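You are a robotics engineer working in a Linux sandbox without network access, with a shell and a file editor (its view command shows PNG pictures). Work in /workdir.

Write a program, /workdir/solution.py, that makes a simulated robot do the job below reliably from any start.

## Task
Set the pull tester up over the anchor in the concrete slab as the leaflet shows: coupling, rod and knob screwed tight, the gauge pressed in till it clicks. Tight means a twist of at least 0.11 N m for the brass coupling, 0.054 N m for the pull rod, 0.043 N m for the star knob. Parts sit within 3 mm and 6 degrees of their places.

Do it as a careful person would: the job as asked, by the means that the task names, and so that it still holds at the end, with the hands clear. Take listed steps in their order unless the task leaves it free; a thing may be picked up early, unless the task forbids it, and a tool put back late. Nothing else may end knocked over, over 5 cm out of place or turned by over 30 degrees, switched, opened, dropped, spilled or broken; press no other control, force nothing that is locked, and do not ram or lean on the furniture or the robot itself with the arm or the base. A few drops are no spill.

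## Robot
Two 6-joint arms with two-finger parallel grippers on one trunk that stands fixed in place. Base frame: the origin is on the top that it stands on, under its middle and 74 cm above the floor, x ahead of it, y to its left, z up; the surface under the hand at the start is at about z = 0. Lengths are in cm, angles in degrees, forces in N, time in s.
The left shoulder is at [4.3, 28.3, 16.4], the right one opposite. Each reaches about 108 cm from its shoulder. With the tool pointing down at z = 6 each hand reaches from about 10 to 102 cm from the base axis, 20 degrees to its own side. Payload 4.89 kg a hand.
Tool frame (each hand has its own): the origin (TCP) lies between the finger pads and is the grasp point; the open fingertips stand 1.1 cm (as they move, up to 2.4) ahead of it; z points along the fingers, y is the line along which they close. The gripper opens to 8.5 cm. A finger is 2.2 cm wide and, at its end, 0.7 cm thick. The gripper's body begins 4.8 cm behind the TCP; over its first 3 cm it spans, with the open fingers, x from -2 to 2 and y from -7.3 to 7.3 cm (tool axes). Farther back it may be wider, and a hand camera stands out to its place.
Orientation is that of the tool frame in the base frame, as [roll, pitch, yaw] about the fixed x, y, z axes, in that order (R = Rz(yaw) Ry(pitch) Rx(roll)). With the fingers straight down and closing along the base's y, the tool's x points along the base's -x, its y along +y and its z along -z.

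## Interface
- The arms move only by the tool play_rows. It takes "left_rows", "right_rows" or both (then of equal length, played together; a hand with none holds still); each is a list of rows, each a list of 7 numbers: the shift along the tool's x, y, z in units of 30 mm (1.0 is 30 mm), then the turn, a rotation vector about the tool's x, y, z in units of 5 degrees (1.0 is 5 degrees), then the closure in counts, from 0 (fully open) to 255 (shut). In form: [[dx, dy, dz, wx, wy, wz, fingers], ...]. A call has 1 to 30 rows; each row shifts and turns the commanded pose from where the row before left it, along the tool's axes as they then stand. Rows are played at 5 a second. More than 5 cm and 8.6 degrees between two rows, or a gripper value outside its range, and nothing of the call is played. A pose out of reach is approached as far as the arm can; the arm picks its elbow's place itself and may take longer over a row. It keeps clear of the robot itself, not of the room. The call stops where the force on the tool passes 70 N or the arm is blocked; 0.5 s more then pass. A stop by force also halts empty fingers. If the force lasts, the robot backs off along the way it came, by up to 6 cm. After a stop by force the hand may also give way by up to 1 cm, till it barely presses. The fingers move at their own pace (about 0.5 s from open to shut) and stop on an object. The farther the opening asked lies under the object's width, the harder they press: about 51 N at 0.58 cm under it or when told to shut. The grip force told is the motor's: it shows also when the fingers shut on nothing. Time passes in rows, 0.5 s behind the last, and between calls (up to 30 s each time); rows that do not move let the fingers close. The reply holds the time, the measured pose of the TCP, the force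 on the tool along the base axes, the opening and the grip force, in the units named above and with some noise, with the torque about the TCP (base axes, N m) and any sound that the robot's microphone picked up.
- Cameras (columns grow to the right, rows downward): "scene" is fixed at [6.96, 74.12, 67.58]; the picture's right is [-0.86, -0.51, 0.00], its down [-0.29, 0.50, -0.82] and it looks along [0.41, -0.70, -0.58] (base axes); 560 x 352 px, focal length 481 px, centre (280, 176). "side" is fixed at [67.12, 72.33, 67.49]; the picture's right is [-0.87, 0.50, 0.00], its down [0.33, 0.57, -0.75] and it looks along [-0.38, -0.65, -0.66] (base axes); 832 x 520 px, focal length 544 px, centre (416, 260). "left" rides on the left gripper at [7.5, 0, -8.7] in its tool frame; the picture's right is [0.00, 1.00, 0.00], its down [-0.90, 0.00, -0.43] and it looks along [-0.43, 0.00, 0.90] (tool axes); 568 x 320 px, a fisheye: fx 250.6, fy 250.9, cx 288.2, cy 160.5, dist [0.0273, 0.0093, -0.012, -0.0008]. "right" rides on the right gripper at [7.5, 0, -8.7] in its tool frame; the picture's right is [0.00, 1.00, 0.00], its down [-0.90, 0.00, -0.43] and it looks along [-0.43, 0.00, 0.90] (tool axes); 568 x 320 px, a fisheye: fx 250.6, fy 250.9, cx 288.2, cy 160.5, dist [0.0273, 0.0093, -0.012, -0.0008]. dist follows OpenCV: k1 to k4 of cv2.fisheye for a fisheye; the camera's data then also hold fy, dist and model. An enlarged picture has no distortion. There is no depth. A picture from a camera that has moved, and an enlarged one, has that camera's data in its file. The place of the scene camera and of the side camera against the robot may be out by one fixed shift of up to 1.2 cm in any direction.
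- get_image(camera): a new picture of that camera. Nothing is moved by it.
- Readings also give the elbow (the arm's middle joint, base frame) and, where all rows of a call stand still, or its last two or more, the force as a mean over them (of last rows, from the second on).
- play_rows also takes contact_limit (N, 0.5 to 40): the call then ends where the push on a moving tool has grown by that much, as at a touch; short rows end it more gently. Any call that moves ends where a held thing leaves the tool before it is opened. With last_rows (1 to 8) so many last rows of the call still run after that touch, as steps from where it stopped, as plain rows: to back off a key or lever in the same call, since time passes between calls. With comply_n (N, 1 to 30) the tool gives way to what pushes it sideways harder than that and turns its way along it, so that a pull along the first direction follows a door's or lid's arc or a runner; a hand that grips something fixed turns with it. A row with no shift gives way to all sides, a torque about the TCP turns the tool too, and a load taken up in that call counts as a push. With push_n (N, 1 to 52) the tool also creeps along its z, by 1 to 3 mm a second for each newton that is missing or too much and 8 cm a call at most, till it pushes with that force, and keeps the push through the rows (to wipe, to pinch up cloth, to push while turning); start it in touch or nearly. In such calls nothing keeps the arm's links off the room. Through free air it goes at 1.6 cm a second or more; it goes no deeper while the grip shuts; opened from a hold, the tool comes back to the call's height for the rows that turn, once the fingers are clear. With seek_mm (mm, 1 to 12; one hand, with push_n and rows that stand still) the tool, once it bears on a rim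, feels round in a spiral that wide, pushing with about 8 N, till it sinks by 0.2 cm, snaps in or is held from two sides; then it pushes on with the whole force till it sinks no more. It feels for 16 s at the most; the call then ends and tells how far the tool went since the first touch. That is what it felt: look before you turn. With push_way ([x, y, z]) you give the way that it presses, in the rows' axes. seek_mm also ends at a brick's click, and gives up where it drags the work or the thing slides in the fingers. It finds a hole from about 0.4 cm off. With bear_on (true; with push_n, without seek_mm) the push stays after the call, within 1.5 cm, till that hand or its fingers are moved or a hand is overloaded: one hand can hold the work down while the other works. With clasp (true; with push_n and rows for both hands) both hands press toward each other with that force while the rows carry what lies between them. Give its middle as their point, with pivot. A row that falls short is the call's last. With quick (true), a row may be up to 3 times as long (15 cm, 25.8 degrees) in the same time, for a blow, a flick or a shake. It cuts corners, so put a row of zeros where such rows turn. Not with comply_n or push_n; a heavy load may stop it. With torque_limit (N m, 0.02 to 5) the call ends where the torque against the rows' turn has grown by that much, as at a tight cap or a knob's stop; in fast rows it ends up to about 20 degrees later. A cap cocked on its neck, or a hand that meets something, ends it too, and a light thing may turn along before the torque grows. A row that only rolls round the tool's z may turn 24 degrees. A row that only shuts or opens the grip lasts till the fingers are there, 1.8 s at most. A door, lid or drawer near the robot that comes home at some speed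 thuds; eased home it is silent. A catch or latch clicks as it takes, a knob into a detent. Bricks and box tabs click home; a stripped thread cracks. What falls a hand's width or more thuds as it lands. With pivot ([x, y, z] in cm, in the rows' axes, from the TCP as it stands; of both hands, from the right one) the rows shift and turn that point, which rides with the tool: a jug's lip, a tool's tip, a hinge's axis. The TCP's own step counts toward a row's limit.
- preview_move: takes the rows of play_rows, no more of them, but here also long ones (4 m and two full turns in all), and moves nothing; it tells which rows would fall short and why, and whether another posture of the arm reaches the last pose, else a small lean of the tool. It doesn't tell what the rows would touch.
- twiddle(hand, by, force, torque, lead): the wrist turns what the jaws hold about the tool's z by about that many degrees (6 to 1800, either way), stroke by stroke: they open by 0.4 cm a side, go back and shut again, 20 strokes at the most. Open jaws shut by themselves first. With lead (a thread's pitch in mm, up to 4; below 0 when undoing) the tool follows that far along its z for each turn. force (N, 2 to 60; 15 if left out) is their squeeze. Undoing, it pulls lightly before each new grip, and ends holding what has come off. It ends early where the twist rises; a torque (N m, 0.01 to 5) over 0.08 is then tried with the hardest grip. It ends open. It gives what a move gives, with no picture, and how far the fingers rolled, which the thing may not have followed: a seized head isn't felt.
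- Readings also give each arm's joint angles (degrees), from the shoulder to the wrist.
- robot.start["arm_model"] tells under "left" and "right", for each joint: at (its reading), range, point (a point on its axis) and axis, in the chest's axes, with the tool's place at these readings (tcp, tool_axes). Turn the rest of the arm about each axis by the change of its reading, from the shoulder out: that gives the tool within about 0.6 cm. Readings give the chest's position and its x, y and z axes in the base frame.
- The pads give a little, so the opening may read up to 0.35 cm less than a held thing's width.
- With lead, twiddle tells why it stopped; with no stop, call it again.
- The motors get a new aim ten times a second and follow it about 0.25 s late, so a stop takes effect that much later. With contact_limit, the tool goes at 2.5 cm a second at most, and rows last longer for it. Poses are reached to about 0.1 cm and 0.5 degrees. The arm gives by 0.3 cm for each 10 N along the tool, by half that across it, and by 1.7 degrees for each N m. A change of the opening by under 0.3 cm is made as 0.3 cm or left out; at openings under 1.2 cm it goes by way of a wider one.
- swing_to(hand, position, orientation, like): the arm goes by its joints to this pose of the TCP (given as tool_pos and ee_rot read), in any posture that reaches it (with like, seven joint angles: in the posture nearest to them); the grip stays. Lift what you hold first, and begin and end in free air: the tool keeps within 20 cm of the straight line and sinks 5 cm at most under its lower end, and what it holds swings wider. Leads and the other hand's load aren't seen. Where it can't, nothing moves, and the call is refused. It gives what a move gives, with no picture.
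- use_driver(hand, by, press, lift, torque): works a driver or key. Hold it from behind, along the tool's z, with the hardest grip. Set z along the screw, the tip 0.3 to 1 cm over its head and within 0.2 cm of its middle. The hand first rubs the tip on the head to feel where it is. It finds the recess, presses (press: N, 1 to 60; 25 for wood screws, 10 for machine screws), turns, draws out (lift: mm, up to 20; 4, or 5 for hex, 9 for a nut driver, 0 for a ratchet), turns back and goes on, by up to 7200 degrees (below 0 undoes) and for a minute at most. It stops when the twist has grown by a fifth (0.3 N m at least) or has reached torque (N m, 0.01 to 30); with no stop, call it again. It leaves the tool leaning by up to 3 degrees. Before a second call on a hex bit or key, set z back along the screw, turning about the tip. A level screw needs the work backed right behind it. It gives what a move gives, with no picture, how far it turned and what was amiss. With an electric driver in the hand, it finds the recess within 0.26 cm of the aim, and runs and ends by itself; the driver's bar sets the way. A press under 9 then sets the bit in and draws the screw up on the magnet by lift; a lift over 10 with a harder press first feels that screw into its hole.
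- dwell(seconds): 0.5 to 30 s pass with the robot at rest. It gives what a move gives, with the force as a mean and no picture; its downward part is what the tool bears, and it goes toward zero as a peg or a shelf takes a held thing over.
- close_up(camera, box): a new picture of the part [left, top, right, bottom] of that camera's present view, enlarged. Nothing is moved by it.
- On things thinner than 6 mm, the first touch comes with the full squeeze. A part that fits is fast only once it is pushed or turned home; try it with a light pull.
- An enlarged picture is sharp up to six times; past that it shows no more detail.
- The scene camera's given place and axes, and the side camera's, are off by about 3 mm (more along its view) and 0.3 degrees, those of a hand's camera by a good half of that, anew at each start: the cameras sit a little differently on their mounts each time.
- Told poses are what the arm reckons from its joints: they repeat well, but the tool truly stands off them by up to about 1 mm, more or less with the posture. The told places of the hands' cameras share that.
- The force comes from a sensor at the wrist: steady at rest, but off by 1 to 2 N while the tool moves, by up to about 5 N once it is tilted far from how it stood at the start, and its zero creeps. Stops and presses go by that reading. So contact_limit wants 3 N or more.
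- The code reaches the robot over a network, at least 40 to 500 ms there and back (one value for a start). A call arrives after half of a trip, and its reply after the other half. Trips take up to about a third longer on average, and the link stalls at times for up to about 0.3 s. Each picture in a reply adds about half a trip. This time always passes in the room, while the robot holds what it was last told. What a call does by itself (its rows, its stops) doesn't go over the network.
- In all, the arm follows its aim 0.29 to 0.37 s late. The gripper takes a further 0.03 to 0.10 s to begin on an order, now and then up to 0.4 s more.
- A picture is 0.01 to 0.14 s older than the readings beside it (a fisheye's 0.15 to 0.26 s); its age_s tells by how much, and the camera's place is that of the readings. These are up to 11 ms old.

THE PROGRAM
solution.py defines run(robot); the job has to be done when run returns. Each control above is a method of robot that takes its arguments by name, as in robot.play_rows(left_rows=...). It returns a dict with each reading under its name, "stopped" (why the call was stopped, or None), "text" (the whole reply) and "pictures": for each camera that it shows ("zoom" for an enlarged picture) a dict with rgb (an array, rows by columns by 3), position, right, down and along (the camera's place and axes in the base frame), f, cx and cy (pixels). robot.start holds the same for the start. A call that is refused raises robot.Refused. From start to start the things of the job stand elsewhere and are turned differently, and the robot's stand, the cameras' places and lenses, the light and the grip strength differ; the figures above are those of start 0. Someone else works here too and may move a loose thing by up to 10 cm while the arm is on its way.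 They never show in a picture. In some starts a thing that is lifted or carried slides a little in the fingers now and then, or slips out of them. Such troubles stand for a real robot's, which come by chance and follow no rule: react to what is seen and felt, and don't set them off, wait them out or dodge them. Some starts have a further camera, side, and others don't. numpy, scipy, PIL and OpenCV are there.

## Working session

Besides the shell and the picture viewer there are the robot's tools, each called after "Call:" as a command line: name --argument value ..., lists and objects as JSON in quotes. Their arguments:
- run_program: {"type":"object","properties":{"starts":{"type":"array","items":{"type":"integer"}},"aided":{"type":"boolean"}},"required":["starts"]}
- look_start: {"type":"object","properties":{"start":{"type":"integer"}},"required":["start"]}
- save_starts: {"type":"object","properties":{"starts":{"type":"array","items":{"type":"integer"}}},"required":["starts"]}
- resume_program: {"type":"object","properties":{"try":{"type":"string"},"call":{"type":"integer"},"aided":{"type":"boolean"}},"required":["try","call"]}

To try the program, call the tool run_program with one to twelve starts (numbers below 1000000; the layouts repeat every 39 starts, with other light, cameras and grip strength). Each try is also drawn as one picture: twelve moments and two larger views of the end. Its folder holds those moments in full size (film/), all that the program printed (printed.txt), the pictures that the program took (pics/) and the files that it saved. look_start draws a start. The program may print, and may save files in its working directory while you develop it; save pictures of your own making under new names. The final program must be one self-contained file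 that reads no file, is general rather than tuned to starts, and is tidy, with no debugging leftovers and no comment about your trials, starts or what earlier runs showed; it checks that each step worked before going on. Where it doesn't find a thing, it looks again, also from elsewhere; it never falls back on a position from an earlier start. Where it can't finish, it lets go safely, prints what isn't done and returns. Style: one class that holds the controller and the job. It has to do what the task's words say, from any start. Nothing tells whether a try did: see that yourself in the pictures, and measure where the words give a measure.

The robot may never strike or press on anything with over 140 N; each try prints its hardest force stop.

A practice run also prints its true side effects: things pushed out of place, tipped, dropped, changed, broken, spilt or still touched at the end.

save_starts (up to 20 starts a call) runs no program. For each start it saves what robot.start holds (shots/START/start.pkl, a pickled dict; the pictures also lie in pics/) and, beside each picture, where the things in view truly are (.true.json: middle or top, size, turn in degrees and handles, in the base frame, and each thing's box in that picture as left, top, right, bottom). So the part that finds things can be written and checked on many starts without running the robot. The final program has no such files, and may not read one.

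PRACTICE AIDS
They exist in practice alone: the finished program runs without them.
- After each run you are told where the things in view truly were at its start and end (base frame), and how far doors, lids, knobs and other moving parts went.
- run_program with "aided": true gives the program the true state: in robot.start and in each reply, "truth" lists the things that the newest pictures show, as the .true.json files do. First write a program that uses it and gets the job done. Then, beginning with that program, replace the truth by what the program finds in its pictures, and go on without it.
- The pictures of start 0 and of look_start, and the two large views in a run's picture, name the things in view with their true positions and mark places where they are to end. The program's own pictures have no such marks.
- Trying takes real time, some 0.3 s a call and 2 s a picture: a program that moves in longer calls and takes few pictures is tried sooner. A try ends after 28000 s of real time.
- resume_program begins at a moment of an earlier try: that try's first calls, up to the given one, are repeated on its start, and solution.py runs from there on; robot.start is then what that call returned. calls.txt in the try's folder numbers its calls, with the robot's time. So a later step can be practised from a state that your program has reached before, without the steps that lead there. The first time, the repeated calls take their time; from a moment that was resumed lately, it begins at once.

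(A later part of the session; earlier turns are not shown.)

```bash
cd /workdir && cat dev/x6.py; echo ------; cat dev/debug.py; echo -----; head -c 6000 runs/032_start42/log.txt
```

```text
import copy as _cp
_take=PullTesterJob.take; _slid={}
_BY=dict(leg=(2.65,1.0),rod=(2.0,1.16),coupling=(1.5,2.6),knob=(0.6,None),gauge=(0.8,None),bridge=(0.5,None),cell=(1.2,None))
def _t(self,hand,thing,plan):
    n=_slid.get(thing.kind,0)
    if thing.kind in _BY and n<(2 if thing.kind=='leg' else 1) and plan.lean<=20 and tilt_of(thing.pose)<20:
        _slid[thing.kind]=n+1; by,w=_BY[thing.kind]; p=_cp.copy(plan)
        tip=(plan.grasp@shift(0,0,fingertip(plan.width)))[2,3]
        if thing.kind=='leg': by=5.6-tip
        by=min(by,thing.shape.height-0.55-tip)
        p.grasp=shift(0,0,by)@plan.grasp; p.width=w or plan.width
        _take(self,hand,thing,p); thing.grip=thing.grip@shift(0,0,by); thing.width=plan.width-0.04
        print('slid',thing.kind,round(by,2),self.width(hand))
    else: _take(self,hand,thing,plan)
PullTesterJob.take=_t
------


import pickle as _pk, time as _tm, traceback as _tb, os as _os
np.set_printoptions(precision=2, suppress=True, linewidth=200)
_LOG = open('log.txt', 'w'); _V = []; _ST = {}
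def _log(*a): print(*a, file=_LOG, flush=True)
def _slim(v): return {k: x for k, x in vars(v).items() if k not in ('light', 'maps', 'known', 'depth', 'levels')}
def _v(x): return '[' + ' '.join(f'{a:.2f}' for a in x) + ']'
def _show(x):
    if isinstance(x, np.ndarray) and x.shape == (4, 4): return f'<{x[0,3]:.2f} {x[1,3]:.2f} {x[2,3]:.2f} t{tilt_of(x):.0f} y{bearing_of(x[:3,0]):.0f}>'
    if isinstance(x, Record):
        if hasattr(x, 'kind'): return x.kind
        if hasattr(x, 'rgb'): return 'view'
        if hasattr(x, 'score'): return _show(x.pose[0]) + f'{x.score[0]:.2f}'
        if hasattr(x, 'poses'): return '@' + _show(x.poses[0])
        if hasattr(x, 'grasp'): return f'{x.hand[0]} cost{x.cost:.1f} lean{x.lean} g{_show(x.grasp)} sp{x.spare} st{x.stand} lift{_v(x.lift)}'
        return '{' + ' '.join(f'{k}={_show(v)}' for k, v in vars(x).items()) + '}'
    if isinstance(x, (list, tuple)): return '(' + ' '.join(map(_show, x[:3])) + (' ..)' if len(x) > 3 else ')')
    if isinstance(x, np.ndarray): return _v(x) if x.size <= 6 and x.ndim == 1 else (_show(x[0]) + '..' if x.ndim == 3 else _v(x.ravel()[:3]) + '..')
    if isinstance(x, float): return f'{x:.2f}'
    return str(x)[:70]
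_D = [0]; _SP = []
def _wrap(name, enter=False, args=1):
    f = getattr(PullTesterJob, name, None)
    if f is None: return
    def g(self, *a, **k):
        head = ' ' * _D[0] + f"{name} {' '.join(map(_show, a[:args]))}"
        if enter: _log(head, f"t{self.state['time']:.0f} #{_SP[0].n}")
        _D[0] += enter; n0 = len(_V); c0 = _tm.process_time(); _M.clear()
        try: r = f(self, *a, **k)
        except RuntimeError as e:
            if not getattr(e, 'told', 0): _log(head, '!!', e); e.told = 1
            raise
        finally: _D[0] -= enter
        more = ''
        if name == 'examine': more = _show(a[0].pose) + ' ' + ' '.join(_M)
        if name == 'calibrate_camera': more = _v(self.offset[a[0]]) + _v(step_of(self.mount[a[0]])[:3]) + _show(self.slab.pose)
        if name == 'check_grip': more = ' '.join(_M) + ' ' + _show(self.load[a[0]].grip)
        if name == 'candidates' and _tb.extract_stack()[-2].name == 'examine': return r
        if not enter: _log(head, f'v{n0}+{len(_V) - n0}' if len(_V) > n0 else '', '' if r is None and more else _show(r), more, f'cpu{_tm.process_time() - c0:.0f}' if _tm.process_time() - c0 > 6 else '')
        return r
    setattr(PullTesterJob, name, g)
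_M = []; _bf = PullTesterJob.best_fit
def _bf2(self, *a):
    r = _bf(self, *a); _M.append(f'm{r[1]:.2f}' + ('' if r[1] > SEEN else _show(r[0]))); return r
PullTesterJob.best_fit = _bf2
_snap = PullTesterJob.snap
def _snap2(self, hand, point, radius):
    v = _snap(self, hand, point, radius); d = _slim(v)
    d['tag'] = ' '.join(f.name for f in _tb.extract_stack()[-7:-1] if f.name not in ('g', 'behold', '<listcomp>'))[-34:]
    d['things'] = [(t.kind, t.pose) for t in self.things]; d['load'] = self.load[hand] and (self.load[hand].kind, self.load[hand].grip); d['time'] = self.state['time']
    d['rgb'] = cv2.imencode('.png', v.rgb, [cv2.IMWRITE_PNG_COMPRESSION, 1])[1]
    _pk.dump(d, _VF); _VF.flush(); _V.append(1)
    return v
_VF = open('views.pkl', 'wb'); PullTesterJob.snap = _snap2; _CF = open('calls.pkl', 'wb')
class _Spy:
    def __init__(self, robot): self.r, self.n = robot, 0; _SP.append(self)
    def __getattr__(self, name):
        f = getattr(self.r, name)
        if not callable(f) or isinstance(f, type): return f
        def g(**k):
            s = f(**k); self.n += 1
            if name not in ('close_up', 'get_image'):
                _pk.dump((self.n, name, k, {a: b for a, b in s.items() if a != 'pictures'}), _CF); _CF.flush()
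                h = k.get('hand') or ('left' if 'left_rows' in k else 'right'); o = {a: b for a, b in k.items() if not a.endswith('rows') and a not in ('hand', 'push_way', 'lead', 'force')}
                heard = [l for l in s['text'].split('\n') if 'heard' in l]
                if set(o) - {'contact_limit'} or s['stopped'] or heard:
                    why = str(s['stopped'] or ''); why = 'TOUCH' if 'changed by as much' in why else why.split('): ')[-1][:60]
                    _log(' ' * _D[0] + f"#{self.n} {h[0]} {' '.join(f'{a[:4]}{b:g}' for a, b in o.items())} p{_v(s[h+'_tool_pos'])} F{_v(s.get(h+'_mean force', s[h+'_force']))} w{s[h+'_width']} {why} {' '.join(heard)[:60]}")
            return s
        return g
for _n in ('drag_out', 'fasten', 'true_up', 'survey', 'pick', 'put', 'recover', 'install', 'review', 'set_down'): _wrap(_n, True)
for _n in ('candidates', 'examine', 'calibrate_camera', 'check_grip', 'confirm', 'start_thread'): _wrap(_n)
_wrap('plan', args=3)
_run = run
def run(robot):
    _run(_Spy(robot)); _log('calls done; cpu', round(_tm.process_time()))
-----
survey  t0 #0
 candidates slab  <31.68 10.54 0.00 t0 y-0>0.51  
 candidates rod_holder  <32.10 -16.01 0.00 t0 y0>0.55  
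 candidates leg_holder  <25.41 35.14 0.00 t0 y-2>0.48  
 candidates leaflet  <61.25 30.16 -0.00 t0 y-1>0.49  
 calibrate_camera right v15+6  [0.00 0.00 -0.01][-0.09 0.07 0.17]<31.96 10.53 0.00 t0 y0> 
 calibrate_camera left v21+6  [-0.06 0.02 0.00][-0.17 0.05 -0.13]<31.96 10.53 0.00 t0 y0> 
 candidates bridge  <23.68 39.55 1.40 t0 y-26>0.55  
 candidates cell  <19.74 -7.33 0.33 t4 y12>0.49  
 candidates knob  <47.56 -25.24 0.10 t4 y65>0.56  
 candidates gauge  <17.86 -26.66 0.04 t8 y118>0.56  
 candidates coupling  <50.12 2.68 0.03 t1 y112>0.57  
 candidates bearing  <50.05 -4.52 0.25 t9 y74>0.61  
 candidates leg  <46.53 13.19 0.00 t0 y162>0.45  
 candidates leg  <46.12 25.72 0.00 t0 y-8>0.42  
 candidates leg  <19.28 19.24 0.00 t0 y-173>0.39  
 examine leg v27+2 True <19.23 19.19 -0.01 t0 y-52> m0.76 
install coupling t143 #67
 examine coupling v29+2 True <50.07 2.73 -0.05 t0 y114> m0.75 
 plan coupling @<31.96 10.53 6.80 t0 y0> 50  r cost0.1 lean0 g<0.00 0.00 3.15 t180 y105> sp1.3 st6.5 lift[-0.00 -0.00 10.00]  
 pick coupling t150 #71
  confirm coupling v31+1 <50.08 2.74 -0.05 t0 y114>  
 put right t169 #79
  check_grip right v32+1 True  <0.02 0.01 4.60 t180 y105> 
  check_grip right v33+1 True  <0.02 0.01 4.60 t180 y105> 
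  #86 r cont5 p[31.98 10.52 12.09] F[0.00 0.20 0.60] w2.53 TOUCH 
 start_thread right  None  
 #92 r by1800 torq0.22 p[31.88 10.60 11.71] F[0.57 0.07 0.60] w3.84  
 #93 r by1800 torq0.22 p[31.94 10.53 11.62] F[0.41 0.28 0.28] w3.8 the twist at the wrist rose to the torque asked for 
 examine coupling v34+2 True <31.94 10.53 6.86 t0 y4> m0.81 
install rod t293 #100
 examine rod v36+2 True <40.31 -8.36 1.77 t0 y-55> m0.72 
 plan rod @<31.96 10.53 9.20 t0 y0> 50  r cost0.1 lean0 g<0.00 0.00 8.98 t180 y-90> sp1.3 st6.5 lift[0.00 0.00 6.50]  
 pick rod t300 #104
  confirm rod v38+1 <40.30 -8.37 1.77 t0 y-55>  
 put right t317 #112
  check_grip right v39+1 True  <0.11 0.01 10.65 t179 y-90> 
  check_grip right v40+1 True  <0.11 0.02 10.66 t179 y-90> 
  #119 r cont5 p[32.07 10.68 21.10] F[-1.30 -4.70 0.70] w1.13 TOUCH 
 start_thread right  None  
 #125 r by1800 torq0.12 p[31.94 10.49 20.53] F[0.35 -0.12 0.59] w1.84  
 #126 r by1800 torq0.12 p[31.92 10.52 20.07] F[0.61 0.34 0.66] w1.84 the twist at the wrist rose to the torque asked for 
 examine rod v41+2 True <31.97 10.52 9.22 t0 y109> m0.70 
install leg t479 #133
 examine leg v43+2 True <46.51 13.10 -0.00 t0 y121> m0.77 
 plan leg @<37.36 10.54 7.00 t0 y0> 50  r cost0.3 lean0 g<0.00 0.00 5.30 t180 y105> sp1.3 st5.0 lift[0.00 0.00 10.00]  
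 pick leg t485 #137
  confirm leg v45+1 <46.52 13.13 -0.00 t0 y121>  
 put right t500 #145
  check_grip right v46+1 True  <0.07 0.01 7.35 t178 y105> 
  check_grip right v47+1 True  <0.08 0.02 7.35 t178 y105> 
  check_grip right v48+1 True  <0.08 0.02 7.36 t178 y105> 
  #153 r cont5 p[37.59 10.77 15.38] F[-0.10 -0.90 1.50] w0.99 TOUCH 
  #154 r push10 seek3 p[37.16 10.46 14.90] F[-0.31 -1.43 8.14] w0.99 it sank and bears again, or is held from two sides; the comm 
  #155 r cont5 p[37.19 10.47 14.89] F[1.80 0.40 0.60] w0.99 TOUCH 
  #156 r push10 seek4 p[37.43 10.78 14.88] F[1.07 -0.72 7.91] w0.99  
  #157 r cont5 p[37.41 10.77 14.88] F[0.50 -0.70 1.50] w0.99 TOUCH 
 put right !! the leg did not go into its place
 recover  t541 #157
 put right t546 #160
  check_grip right v49+1 True  <-0.01 0.03 7.62 t179 y105> 
  check_grip right v50+1 True  <-0.01 0.02 7.63 t179 y105> 
  #167 r cont5 p[37.58 10.47 15.12] F[-0.10 0.70 0.80] w0.97 TOUCH 
  #168 r push10 seek3 p[37.21 10.35 14.94] F[-1.07 0.63 8.03] w0.99 it sank and bears again, or is held from two sides; the comm 
  #169 r cont5 p[37.22 10.36 14.94] F[1.20 0.30 0.90] w0.99 TOUCH 
 examine leg v51+2 True <37.39 10.54 6.92 t0 y95> m0.80 
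install leg t578 #177
 examine leg v53+2 True <46.09 25.66 -0.06 t0 y158> m0.78 
 plan leg @<29.25 15.21 7.00 t0 y0> 50  l cost0.3 lean0 g<0.00 0.00 5.30 t180 y15> sp1.3 st5.0 lift[0.00 -0.00 10.00]  
 pick leg t584 #181
  confirm leg v55+1 <46.12 25.64 -0.06 t0 y158>  
 put left t607 #190
  check_grip left v56+1 True  <0.39 -0.03 7.08 t178 y15> 
  check_grip left v57+1 True  <0.24 -0.04 7.42 t179 y15> 
  check_grip left v58+1 True  <0.24 -0.05 7.43 t179 y15> 
  #198 l cont5 p[29.63 15.01 15.20] F[-0.40 0.50 0.40] w0.99 TOUCH 
  #199 l push10 seek3 p[29.56 15.29 14.85] F[-1.58 0.00 7.12] w0.99 it sank and bears again, or is held from two sides; the comm 
  #200 l cont5 p[29.54 15.27 14.84] F[0.70 -0.60 0.20] w0.99 TOUCH 
  #201 l push10 seek4 p[29.22 15.09 14.83] F[0.60 -0.49 7.00] w0.99 it sank and bears again, or is held from two sides; the comm 
  #202 l cont5 p[29.22 15.08 14.83] F[0.90 -0.40 0.50] w0.99 TOUCH 
 put left !! the leg did not go into its place
 recover  t636 #202
 put left t642 #205
  check_grip left v59+1 True  <-0.10 -0.04 7.55 t176 y15> 
  check_grip left v60+1 True  <-0.10 -0.04 7.55 t176 y15> 
  #212 l cont5 p[29.36 14.87 14.83] F[-0.40 0.20 0.10] w0.99 TOUCH 
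 examine leg v61+2 True <29.26 15.18 6.94 t0 y75> m0.81 
install leg t666 #220
 examine leg v63+2 True <19.23 19.19 -0.03 t0 y111> m0.83 
 plan leg @<29.27 5.85 7.00 t0 y0> 50  r cost1.0 lean0 g<0.00 0.00 5.30 t180 y90> sp1.3 st6.5 lift[0.00 0.00 10.00]  
 pick leg t672 #224
  confirm leg v65+1 <19.26 19.20 -0.03 t0 y111>  
 put right t701 #233
  check_grip right v66+1 True  <0.00 -0.01 5.26 t180 y90> 
  check_grip right v67+1 True  <-0.00 -0.02 5.26 t180 y90> 
  #240 r cont5 p[29.26 5.87 13.42] F[0.30 -0.90 -0.60] w1.77 TOUCH 
  #241 r push10 seek3 p[29.32 5.76 12.26] F[-0.26 -0.28 6.69] w1.77 it sank and bears again, or is held from two sides; the comm 
  #242 r cont5 p[29.31 5.77 12.26] F[-0.10 -0.10 0.30] w1.77 TOUCH 
 examine leg v68+2 True <29.26 5.83 6.93 t0 y135> m0.78 
install bridge t730 #250
 examine bridge v70+2 True <23.74 39.50 1.43 t0 y-26> m0.76 
 plan bridge @<31.96 10.53 12.45 t0 y0> 50  r co
```

```bash
cd /workdir && cat src/a_* src/b_* src/c_*
```

```text
"""Sets the pull tester up over the anchor, in the leaflet's order.

Lengths are in cm, angles in degrees, forces in N. A pose is a 4 x 4 matrix. The parts are found by
fitting models of them to the edges in the hand cameras' pictures; the same models keep the arms clear.
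"""
import functools
import heapq
import itertools
import math
from types import SimpleNamespace as Record

import cv2
import numpy as np
from scipy.sparse.csgraph import dijkstra
from scipy.spatial.transform import Rotation

# ---------------------------------------------------------------------------------------- geometry

X, Y, Z = np.eye(3)


def dot(a, b):
    return np.sum(a * b, -1)


def length(v):
    return np.sqrt(dot(v, v))


def unit(v):
    v = np.asarray(v, float)
    return v / np.maximum(length(v), 1e-12)[..., None]


def heading(degrees):
    return np.array([math.cos(math.radians(degrees)), math.sin(math.radians(degrees)), 0.0])


def bearing_of(v):
    return math.degrees(math.atan2(v[1], v[0]))


def between(a, b):
    return math.degrees(math.acos(np.clip(unit(a) @ unit(b), -1, 1)))


def wrapped(degrees, period=360):
    return (degrees + period / 2) % period - period / 2


def frame(axes, origin=(0, 0, 0)):
    pose = np.eye(4)
    pose[:3, :3], pose[:3, 3] = axes, origin
    return pose


def shift(*by):
    return frame(np.eye(3), np.hstack(by))


def turn(axis, degrees):
    return frame(cv2.Rodrigues(unit(axis) * math.radians(degrees))[0])


def nudge(step):
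    """The pose of a small step: a shift, then a rotation vector in radians."""
    return frame(cv2.Rodrigues(np.array(step[3:6], float))[0], step[:3])


def step_of(pose):
    return np.hstack([pose[:3, 3], Rotation.from_matrix(pose[:3, :3]).as_rotvec()])


def inverse(pose):
    return frame(pose[:3, :3].T, -pose[:3, :3].T @ pose[:3, 3])


def carry(pose, points):
    return np.asarray(points, float) @ pose[:3, :3].T + pose[:3, 3]


def aligned(a, b):
    """The least rotation that takes direction a to direction b."""
    axis = np.cross(a, b)
    if length(axis) < 1e-6:
        axis = np.cross(a, X if abs(a[0]) < 0.9 else Y)
    return turn(axis, between(a, b))


def about(point, rotation):
    return shift(point) @ rotation @ shift(-np.asarray(point))


def tilt_of(pose):
    return between(pose[:3, 2], Z)


def spins(*angles):
    return np.array([turn(Z, angle) for angle in angles])


SPINS = spins(*range(0, 360, 15))


# ------------------------------------------------------------------------------------------ shapes

STEEL, BRASS, ORANGE, BLUE, BLACK, WHITE, WOOD, STONE = range(8)
SIGHTS = np.array([math.sqrt(1 - z * z) * heading(137.5 * i) + z * Z for i, z in enumerate(np.linspace(0.995, -0.995, 150))])


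def tube(radius, low, high, hole=0.0, at=(0, 0)):
    """A solid as (pose, half sizes, hole); a tube has a y size of 0."""
    return shift(at, (low + high) / 2), (radius, 0.0, (high - low) / 2), hole


def block(xs, ys, zs, pose=np.eye(4)):
    spans = np.array([xs, ys, zs], float)
    return pose @ shift(spans.mean(1)), np.abs(spans[:, 1] - spans[:, 0]) / 2, 0.0


def pack(solids):
    poses, halves, holes = zip(*solids)
    return Record(pose=np.array(poses), half=np.array(halves, float), hole=np.array(holes, float))


def placed(solids, pose):
    return Record(pose=pose @ solids.pose, half=solids.half, hole=solids.hole)


def chosen(record, keep):
    return Record(**{key: value[keep] for key, value in vars(record).items()})


def joined(records):
    return Record(**{key: np.concatenate([vars(r)[key] for r in records]) for key in vars(records[0])})


def into(solids, points):
    """Points in the frame of each solid, as (solid, point, xyz)."""
    return (points[None] - solids.pose[:, None, :3, 3]) @ solids.pose[:, :3, :3]


def distances(solids, points):
    """Signed distance from each solid to each point."""
    local = into(solids, points)
    over = np.abs(local) - solids.half[:, None]
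    ring = solids.half[:, 1] == 0
    radius = np.hypot(local[ring, :, 0], local[ring, :, 1])
    hole = np.where(solids.hole[ring] > 0, solids.hole[ring], -99)
    over[ring, :, 0] = np.maximum(radius - solids.half[ring, :1], hole[:, None] - radius)
    over[ring, :, 1] = -99
    return length(np.maximum(over, 0)) + np.minimum(over.max(-1), 0)


def distance(solids, points):
    return distances(solids, points).min(0, initial=99.0)


def cover(solids, points, eye, skin=0.03):
    """For each point, the share of its way to the eye at which that way leaves the last solid; 0 if it is free."""
    if not len(solids.hole) or not len(points):
        return np.zeros(len(points))
    start = into(solids, points)
    ray = into(solids, eye[None]) - start
    ray[np.abs(ray) < 1e-9] = 1e-9
    half = np.maximum(solids.half - skin, 0.01)[:, None]
    ring = solids.half[:, 1] == 0
    half[ring, :, 1] = half[ring, :, 0]
    a, b = (-half - start) / ray, (half - start) / ray
    enter, leave = np.minimum(a, b).max(-1).clip(0), np.maximum(a, b).min(-1).clip(None, 1)
    flat, way = start[ring, :, :2], ray[ring, :, :2]
    rate = dot(way, way)
    nearest = -dot(flat, way) / rate
    miss = dot(flat, flat) - nearest ** 2 * rate
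    outer = np.sqrt(np.maximum(half[ring, :, 0] ** 2 - miss, 0) / rate)
    hole = np.where(solids.hole[ring] > 0, solids.hole[ring] + skin, 0)[:, None]
    inner = np.sqrt(np.maximum(hole ** 2 - miss, 0) / rate)
    enter[ring], leave[ring] = np.maximum(enter[ring], nearest - outer), np.minimum(leave[ring], nearest + outer)
    blocked = leave > enter
    blocked[ring] &= (enter[ring] < nearest - inner) | (leave[ring] > nearest + inner)
    return (leave * blocked).max(0)


def hidden(solids, points, eye, skin=0.03):
    return cover(solids, points, eye, skin) > 0


def loft(outlines, colours, closed=False, spacing=0.2, trust=1.0):
    """Edge and face samples of the surface that runs through a row of counterclockwise outlines."""
    here = np.array(outlines, float)
    there = np.roll(here, -1, 0)
    ahead, beyond = np.roll(here, -1, 1), np.roll(there, -1, 1)
    twice = np.cross(beyond - here, there - ahead)
    normal, area = unit(twice), length(twice) / 2
    level = np.broadcast_to(np.arange(len(here))[:, None], area.shape)
    real = (level < len(here) - 1) | closed
    edges = []
    for start, end, other, keep in ((here, ahead, np.roll(normal, 1, 0), real & np.roll(real, 1, 0)),
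                                    (here, there, np.roll(normal, 1, 1), real)):
        start, way, first, second = start[keep], (end - start)[keep], normal[keep], other[keep]
        count = np.ceil(length(way) / spacing).astype(int).clip(1)
        owner = np.repeat(np.arange(len(count)), count)
        along = (np.arange(len(owner)) - (np.cumsum(count) - count)[owner] + 0.5) / count[owner]
        bend = dot(np.cross(second, first), unit(way)) * (-1 if end is ahead else 1)
        edges.append(chosen(Record(at=start[owner] + along[:, None] * way[owner], way=unit(way)[owner],
                                   first=first[owner], second=second[owner], bend=bend[owner],
                                   size=(length(way) / count)[owner] * trust), np.abs(bend[owner]) > 1e-3))
    random = np.random.default_rng(0)
    odds = (area * real).ravel()
    pick = random.choice(area.size, min(400, int(odds.sum() / spacing ** 2 / 3) + 8), p=odds / odds.sum())
    u, v = random.uniform(0.1, 0.9, (2, len(pick), 1))
    a, b, c, d = (corner.reshape(-1, 3)[pick] for corner in (here, ahead, there, beyond))
    faces = Record(at=(a + u * (b - a)) * (1 - v) + (c + u * (d - c)) * v, normal=normal.reshape(-1, 3)[pick],
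                   colour=np.resize(colours, len(here))[level.ravel()[pick]])
    return joined(edges), faces


def lathe(profile, colours, at=(0, 0), lobes=(), **options):
    """A turned piece. The profile (radius, height) runs from the bottom's middle round to the top's."""
    steps = 72 if lobes or max(r for r, _ in profile) > 1.4 else 36
    angle = np.arange(steps) * 2 * np.pi / steps
    outlines, solids = [], []
    for index, (radius, height) in enumerate(profile):
        radius = max(radius, 1e-3) + (lobes[index] * np.cos(6 * angle) if lobes else 0)
        outlines.append(np.stack([at[0] + radius * np.cos(angle), at[1] + radius * np.sin(angle),
                                  np.full(steps, height)], 1))
    hole = min(r for r, _ in profile)
    least = [(r - (lobes[i] if lobes else 0), z) for i, (r, z) in enumerate(profile)]
    for (r0, z0), (r1, z1) in zip(least, least[1:]):
        if z1 > z0 and min(r0, r1) > hole + 0.05:
            low = solids[-1][0][2, 3] - 0.06 + solids[-1][1][2] if solids and min(r0, r1) < solids[-1][1][0] else z0
            solids.append(tube(min(r0, r1), low, z1, hole, at))
    return *loft(outlines, colours, hole > 0, **options), solids


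def prism(outline, low, high, colour, **options):
    outline = np.array(outline, float)
    middle = outline * 1e-3 + outline.mean(0) * (1 - 1e-3)
    levels = ((middle, low), (outline, low), (outline, high), (middle, high))
    return loft([np.column_stack([ring, np.full(len(ring), z)]) for ring, z in levels], colour, **options)


def bar(xs, ys, zs, colour, **options):
    corners = [(xs[0], ys[0]), (xs[1], ys[0]), (xs[1], ys[1]), (xs[0], ys[1])]
    return *prism(corners, *zs, colour, **options), [block(xs, ys, zs)]


def bore(radius, low, high, at, colour):
    """The rims of a hole."""
    profile = [(radius + 0.1, high), (radius, high), (radius, low), (radius + 0.1, low)]
    return *lathe(profile, colour, at)[:2], []


def moved(piece, pose):
    edges, faces, solids = piece
    edges, faces, axes = Record(**vars(edges)), Record(**vars(faces)), pose[:3, :3].T
    edges.at, faces.at, faces.normal = carry(pose, edges.at), carry(pose, faces.at), faces.normal @ axes
    edges.way, edges.first, edges.second = edges.way @ axes, edges.first @ axes, edges.second @ axes
    return edges, faces, [(pose @ where, half, hole) for where, half, hole in solids]


def flush(edges, solids):
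    """Which edges of a piece are none of the whole, as another piece carries one of their faces on."""
    beside, other, over = (distance(solids, edges.at + 0.1 * (a * edges.first + b * edges.second)) < -0.05
                           for a, b in ((1, -1), (-1, 1), (1, 1)))
    return (beside | other) & ~over & (edges.bend > 0.9)


def model(*pieces, extra=(), holds=(), rolls=SPINS, middle_x=0.0, **facts):
    edges, faces = joined([p[0] for p in pieces]), joined([p[1] for p in pieces])
    solids = pack([solid for p in pieces for solid in p[2]] + list(extra))
    edges, faces = (chosen(samples, distance(solids, samples.at) > -0.05) for samples in (edges, faces))
    if holds:
        edges = chosen(edges, ~flush(edges, solids))
    low, high = edges.at.min(0), edges.at.max(0)
    middle = np.array([middle_x, 0.0, (low[2] + high[2]) / 2])
    cells = np.unique(np.round(edges.at / 0.45), axis=0, return_index=True)[1]
    corners = np.unique(np.argmax(edges.at @ SIGHTS.T, 0))
    return Record(edges=edges, faces=faces, solids=solids, middle=middle, height=high[2], hull=edges.at[cells],
                  corners=edges.at[corners[np.unique(np.round(edges.at[corners] / 0.5), axis=0, return_index=True)[1]]],
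                  radius=length(edges.at - middle).max(), holds=holds, rolls=rolls, stencils=None, grasps=None, **facts)



SOCKET_CIRCLE = 5.4
SLAB_TOP = 6.6
PLATE_TOP = 7.0
SOCKET_TOP = 8.5
STUD_TOP = 7.87
PORT, PORT_ENDS = 6.6, (0.58, 2.5)
FLOOR_TOP = 1.4
PEG = (0.8, -6.6)
ROD_HOLE = (7.8, 7.6)
BASES = ('slab', 'rod_holder', 'leg_holder')
PARTS = ('bridge', 'cell', 'knob', 'gauge', 'coupling', 'rod', 'washer', 'bearing', 'leg', 'leg', 'leg')


def holder(deep, wide, rail, top, holes):
    return [bar((-deep, deep - 0.01), (0.01 - wide, wide - 0.01), (0, FLOOR_TOP), WOOD, spacing=0.5),
            bar((rail, deep), (-wide, wide), (0, top), WOOD, spacing=0.5),
            *(bore(radius, FLOOR_TOP, top, at, WOOD) for radius, at in holes)]


def build_models():
    """Each thing's shape. It looks the same every period degrees (0: all round).

    It is laid on its side tilted by side, after one of the rolls about its axis. holds are the bands that
    the fingers can take: width, from which height to which, and at which turns and places."""
    spokes = spins(0, 120, 240)
    half_round = [(SOCKET_CIRCLE + 1.15 * math.cos(a), 1.15 * math.sin(a)) for a in np.linspace(-np.pi / 2, np.pi / 2, 13)]
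    spoke = (*prism([(1.5, -1.15)] + half_round + [(1.5, 1.15)], 0, 1.0, ORANGE),
             [block((0.8, SOCKET_CIRCLE - 0.53), (-1.15, 1.15), (0, 1.0)), tube(1.15, 0, 1.0, 0.53, (SOCKET_CIRCLE, 0))])
    socket = lathe([(0.92, PLATE_TOP), (1.38, PLATE_TOP), (1.38, SOCKET_TOP), (1.08, SOCKET_TOP), (0.92, SOCKET_TOP - 0.16)],
                   BLACK, (SOCKET_CIRCLE, 0))
    bracket = [bar((-3.9, 3.9), (9.4, 12.2), (0, 0.35), BLACK, spacing=0.5, trust=0.1),
               bar((-3.9, 3.9), (9.4, 9.75), (0.35, 3.3), BLACK, spacing=0.5, trust=0.1)]
    board = shift(-9.65, 0, 0.15) @ turn(Y, 30)
    return dict(
        slab=model(
            bar((-9.4, 9.4), (-9.4, 9.4), (0, SLAB_TOP), STONE, spacing=0.5, trust=0.1),
            lathe([(2.4, SLAB_TOP), (7.18, SLAB_TOP), (7.18, PLATE_TOP), (2.4, PLATE_TOP)], STEEL, trust=0.5),
            lathe([(0, SLAB_TOP), (0.8, SLAB_TOP), (0.8, SLAB_TOP + 0.2), (0.6, SLAB_TOP + 0.2), (0.6, STUD_TOP - 0.19),
                   (0.43, STUD_TOP), (0, STUD_TOP)], STEEL),
            *(moved(socket, s) for s in spokes), *(moved(b, turn(Z, a)) for b in bracket for a in (0, 180)),
            extra=[tube(0.75, 0, 1.1, 0, (x, y)) for x in (-2.2, 2.2) for y in (-11.1, 11.1)], period=360),
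        rod_holder=model(*holder(10.2, 10.6, 5.2, 2.8, [(0.53, (7.8, -3.0)), (0.65, ROD_HOLE)]),
                         extra=[tube(1.0, 1.3, 2.3, 0, PEG), tube(0.55, 2.2, 3.3, 0, PEG)], period=360),
        leg_holder=model(*holder(9.8, 7.8, 4.6, 3.0, [(0.97, (7.2, y)) for y in (-5.2, 0, 5.2)]), period=360),
        leaflet=model(moved(bar((0, 0.3), (-21, 21), (0, 30.5), WHITE, spacing=1.0), board),
                      extra=[block((0.3, 4), (-21, 21), (2, 28), board), block((-3, 9.7), (-21, 21), (0, 10)),
                             block((2.5, 9.7), (-21, 21), (10, 20))], period=360),
        coupling=model(
            lathe([(0.6, 0.12), (0.72, 0), (1.52, 0), (1.6, 0.08), (1.6, 0.42), (1.52, 0.5), (1.3, 0.5), (1.3, 3.3),
                   (1.2, 3.4), (0.72, 3.4), (0.6, 3.28)], BRASS), period=0, side=96, holds=[(2.6, 0.6, 3.3, SPINS)]),
        rod=model(
            lathe([(0, 0), (0.45, 0), (0.58, 0.15), (0.58, 1.0), (0.92, 1.0), (1.0, 1.08), (1.0, 2.12), (0.92, 2.2),
                   (0.58, 2.2), (0.51, 6.85), (0.58, 6.9), (0.58, 10.45), (0.42, 10.65), (0, 10.65)], STEEL),
            period=0, side=93, holds=[(1.16, 6.9, 10.4, SPINS)]),
        leg=model(
            lathe([(0, 0), (0.75, 0), (0.9, 0.15), (0.9, 5.45), (0.5, 5.45), (0.5, 6.1), (0.3, 6.35), (0, 6.35)], STEEL),
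            period=0, side=90, holds=[(1.8, 0.2, 5.4, SPINS)]),
        bridge=model(
            lathe([(0.65, 0), (2.45, 0), (2.45, 1.0), (2.2, 1.0), (2.2, 2.12), (2.12, 2.2), (0.65, 2.2)], ORANGE),
            *(moved(spoke, s) for s in spokes),
            *(moved(bore(0.53, 0, 1.0, (SOCKET_CIRCLE, 0), ORANGE), s) for s in spokes),
            period=120, side=72, rolls=spins(60, 180, 300),
            holds=[(4.4, 1.0, 2.1, SPINS), (2.3, 0, 1.0, np.vstack([s @ shift(4.7, 0, 0) @ spins(0, 180) for s in spokes]))]),
        cell=model(
            lathe([(0.68, 0), (2.4, 0), (2.5, 0.1), (2.5, 2.7), (2.4, 2.8), (0.68, 2.8)], BLUE),
            bar((2.3, PORT - 0.7), (-0.67, 0.67), (0.85, 2.08), STEEL),
            lathe([(0.46, 0.58), (1.0, 0.58), (1.0, 2.5), (0.65, 2.5), (0.46, 2.27)], BRASS, (PORT, 0)),
            period=360, middle_x=2.55, side=90, rolls=spins(77, -77),
            holds=[(5.0, 0.1, 2.7, SPINS), (2.0, *PORT_ENDS, shift(PORT, 0, 0) @ spins(0, 180))]),
        bearing=model(
            lathe([(0.66, 0.09), (0.75, 0), (1.6, 0), (1.6, 0.35), (1.5, 0.35), (1.5, 0.75), (1.6, 0.75), (1.6, 1.1),
                   (0.75, 1.1), (0.66, 1.01)], [STEEL] * 4 + [BRASS] + [STEEL] * 5), period=0, side=90,
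            holds=[(3.2, 0, 1.1, SPINS)]),
        washer=model(lathe([(0.66, 0), (1.5, 0), (1.5, 0.3), (0.66, 0.3)], BLACK), period=0, side=90,
                     holds=[(3.0, 0, 0.3, SPINS)]),
        knob=model(
            lathe([(0.6, 0), (1.3, 0), (1.3, 1.2), (2.35, 1.4), (2.55, 1.6), (2.55, 2.85), (2.3, 3.1), (0.6, 3.1)], BLACK,
                  lobes=(0, 0, 0, 0.23, 0.25, 0.25, 0.225, 0)),
            extra=[tube(0.55, 1.55, 2.9, 0, 2.22 * heading(a)[:2]) for a in range(0, 360, 60)], period=60,
            side=90, rolls=SPINS[2::4], holds=[(5.05, 1.6, 2.85, SPINS[::4]), (5.6, 1.6, 2.85, SPINS[2::4])]),
        gauge=model(
            lathe([(0, 0), (0.32, 0), (0.45, 0.15), (0.45, 1.2), (0.75, 1.2), (0.75, 2.0), (2.3, 2.0), (2.47, 2.2),
                   (2.47, 3.85), (2.35, 4.0), (2.2, 4.0), (0, 4.0)], [BRASS] * 5 + [STEEL] * 5 + [WHITE]),
            period=0, side=90, holds=[(4.94, 2.2, 3.85, SPINS)]))
```

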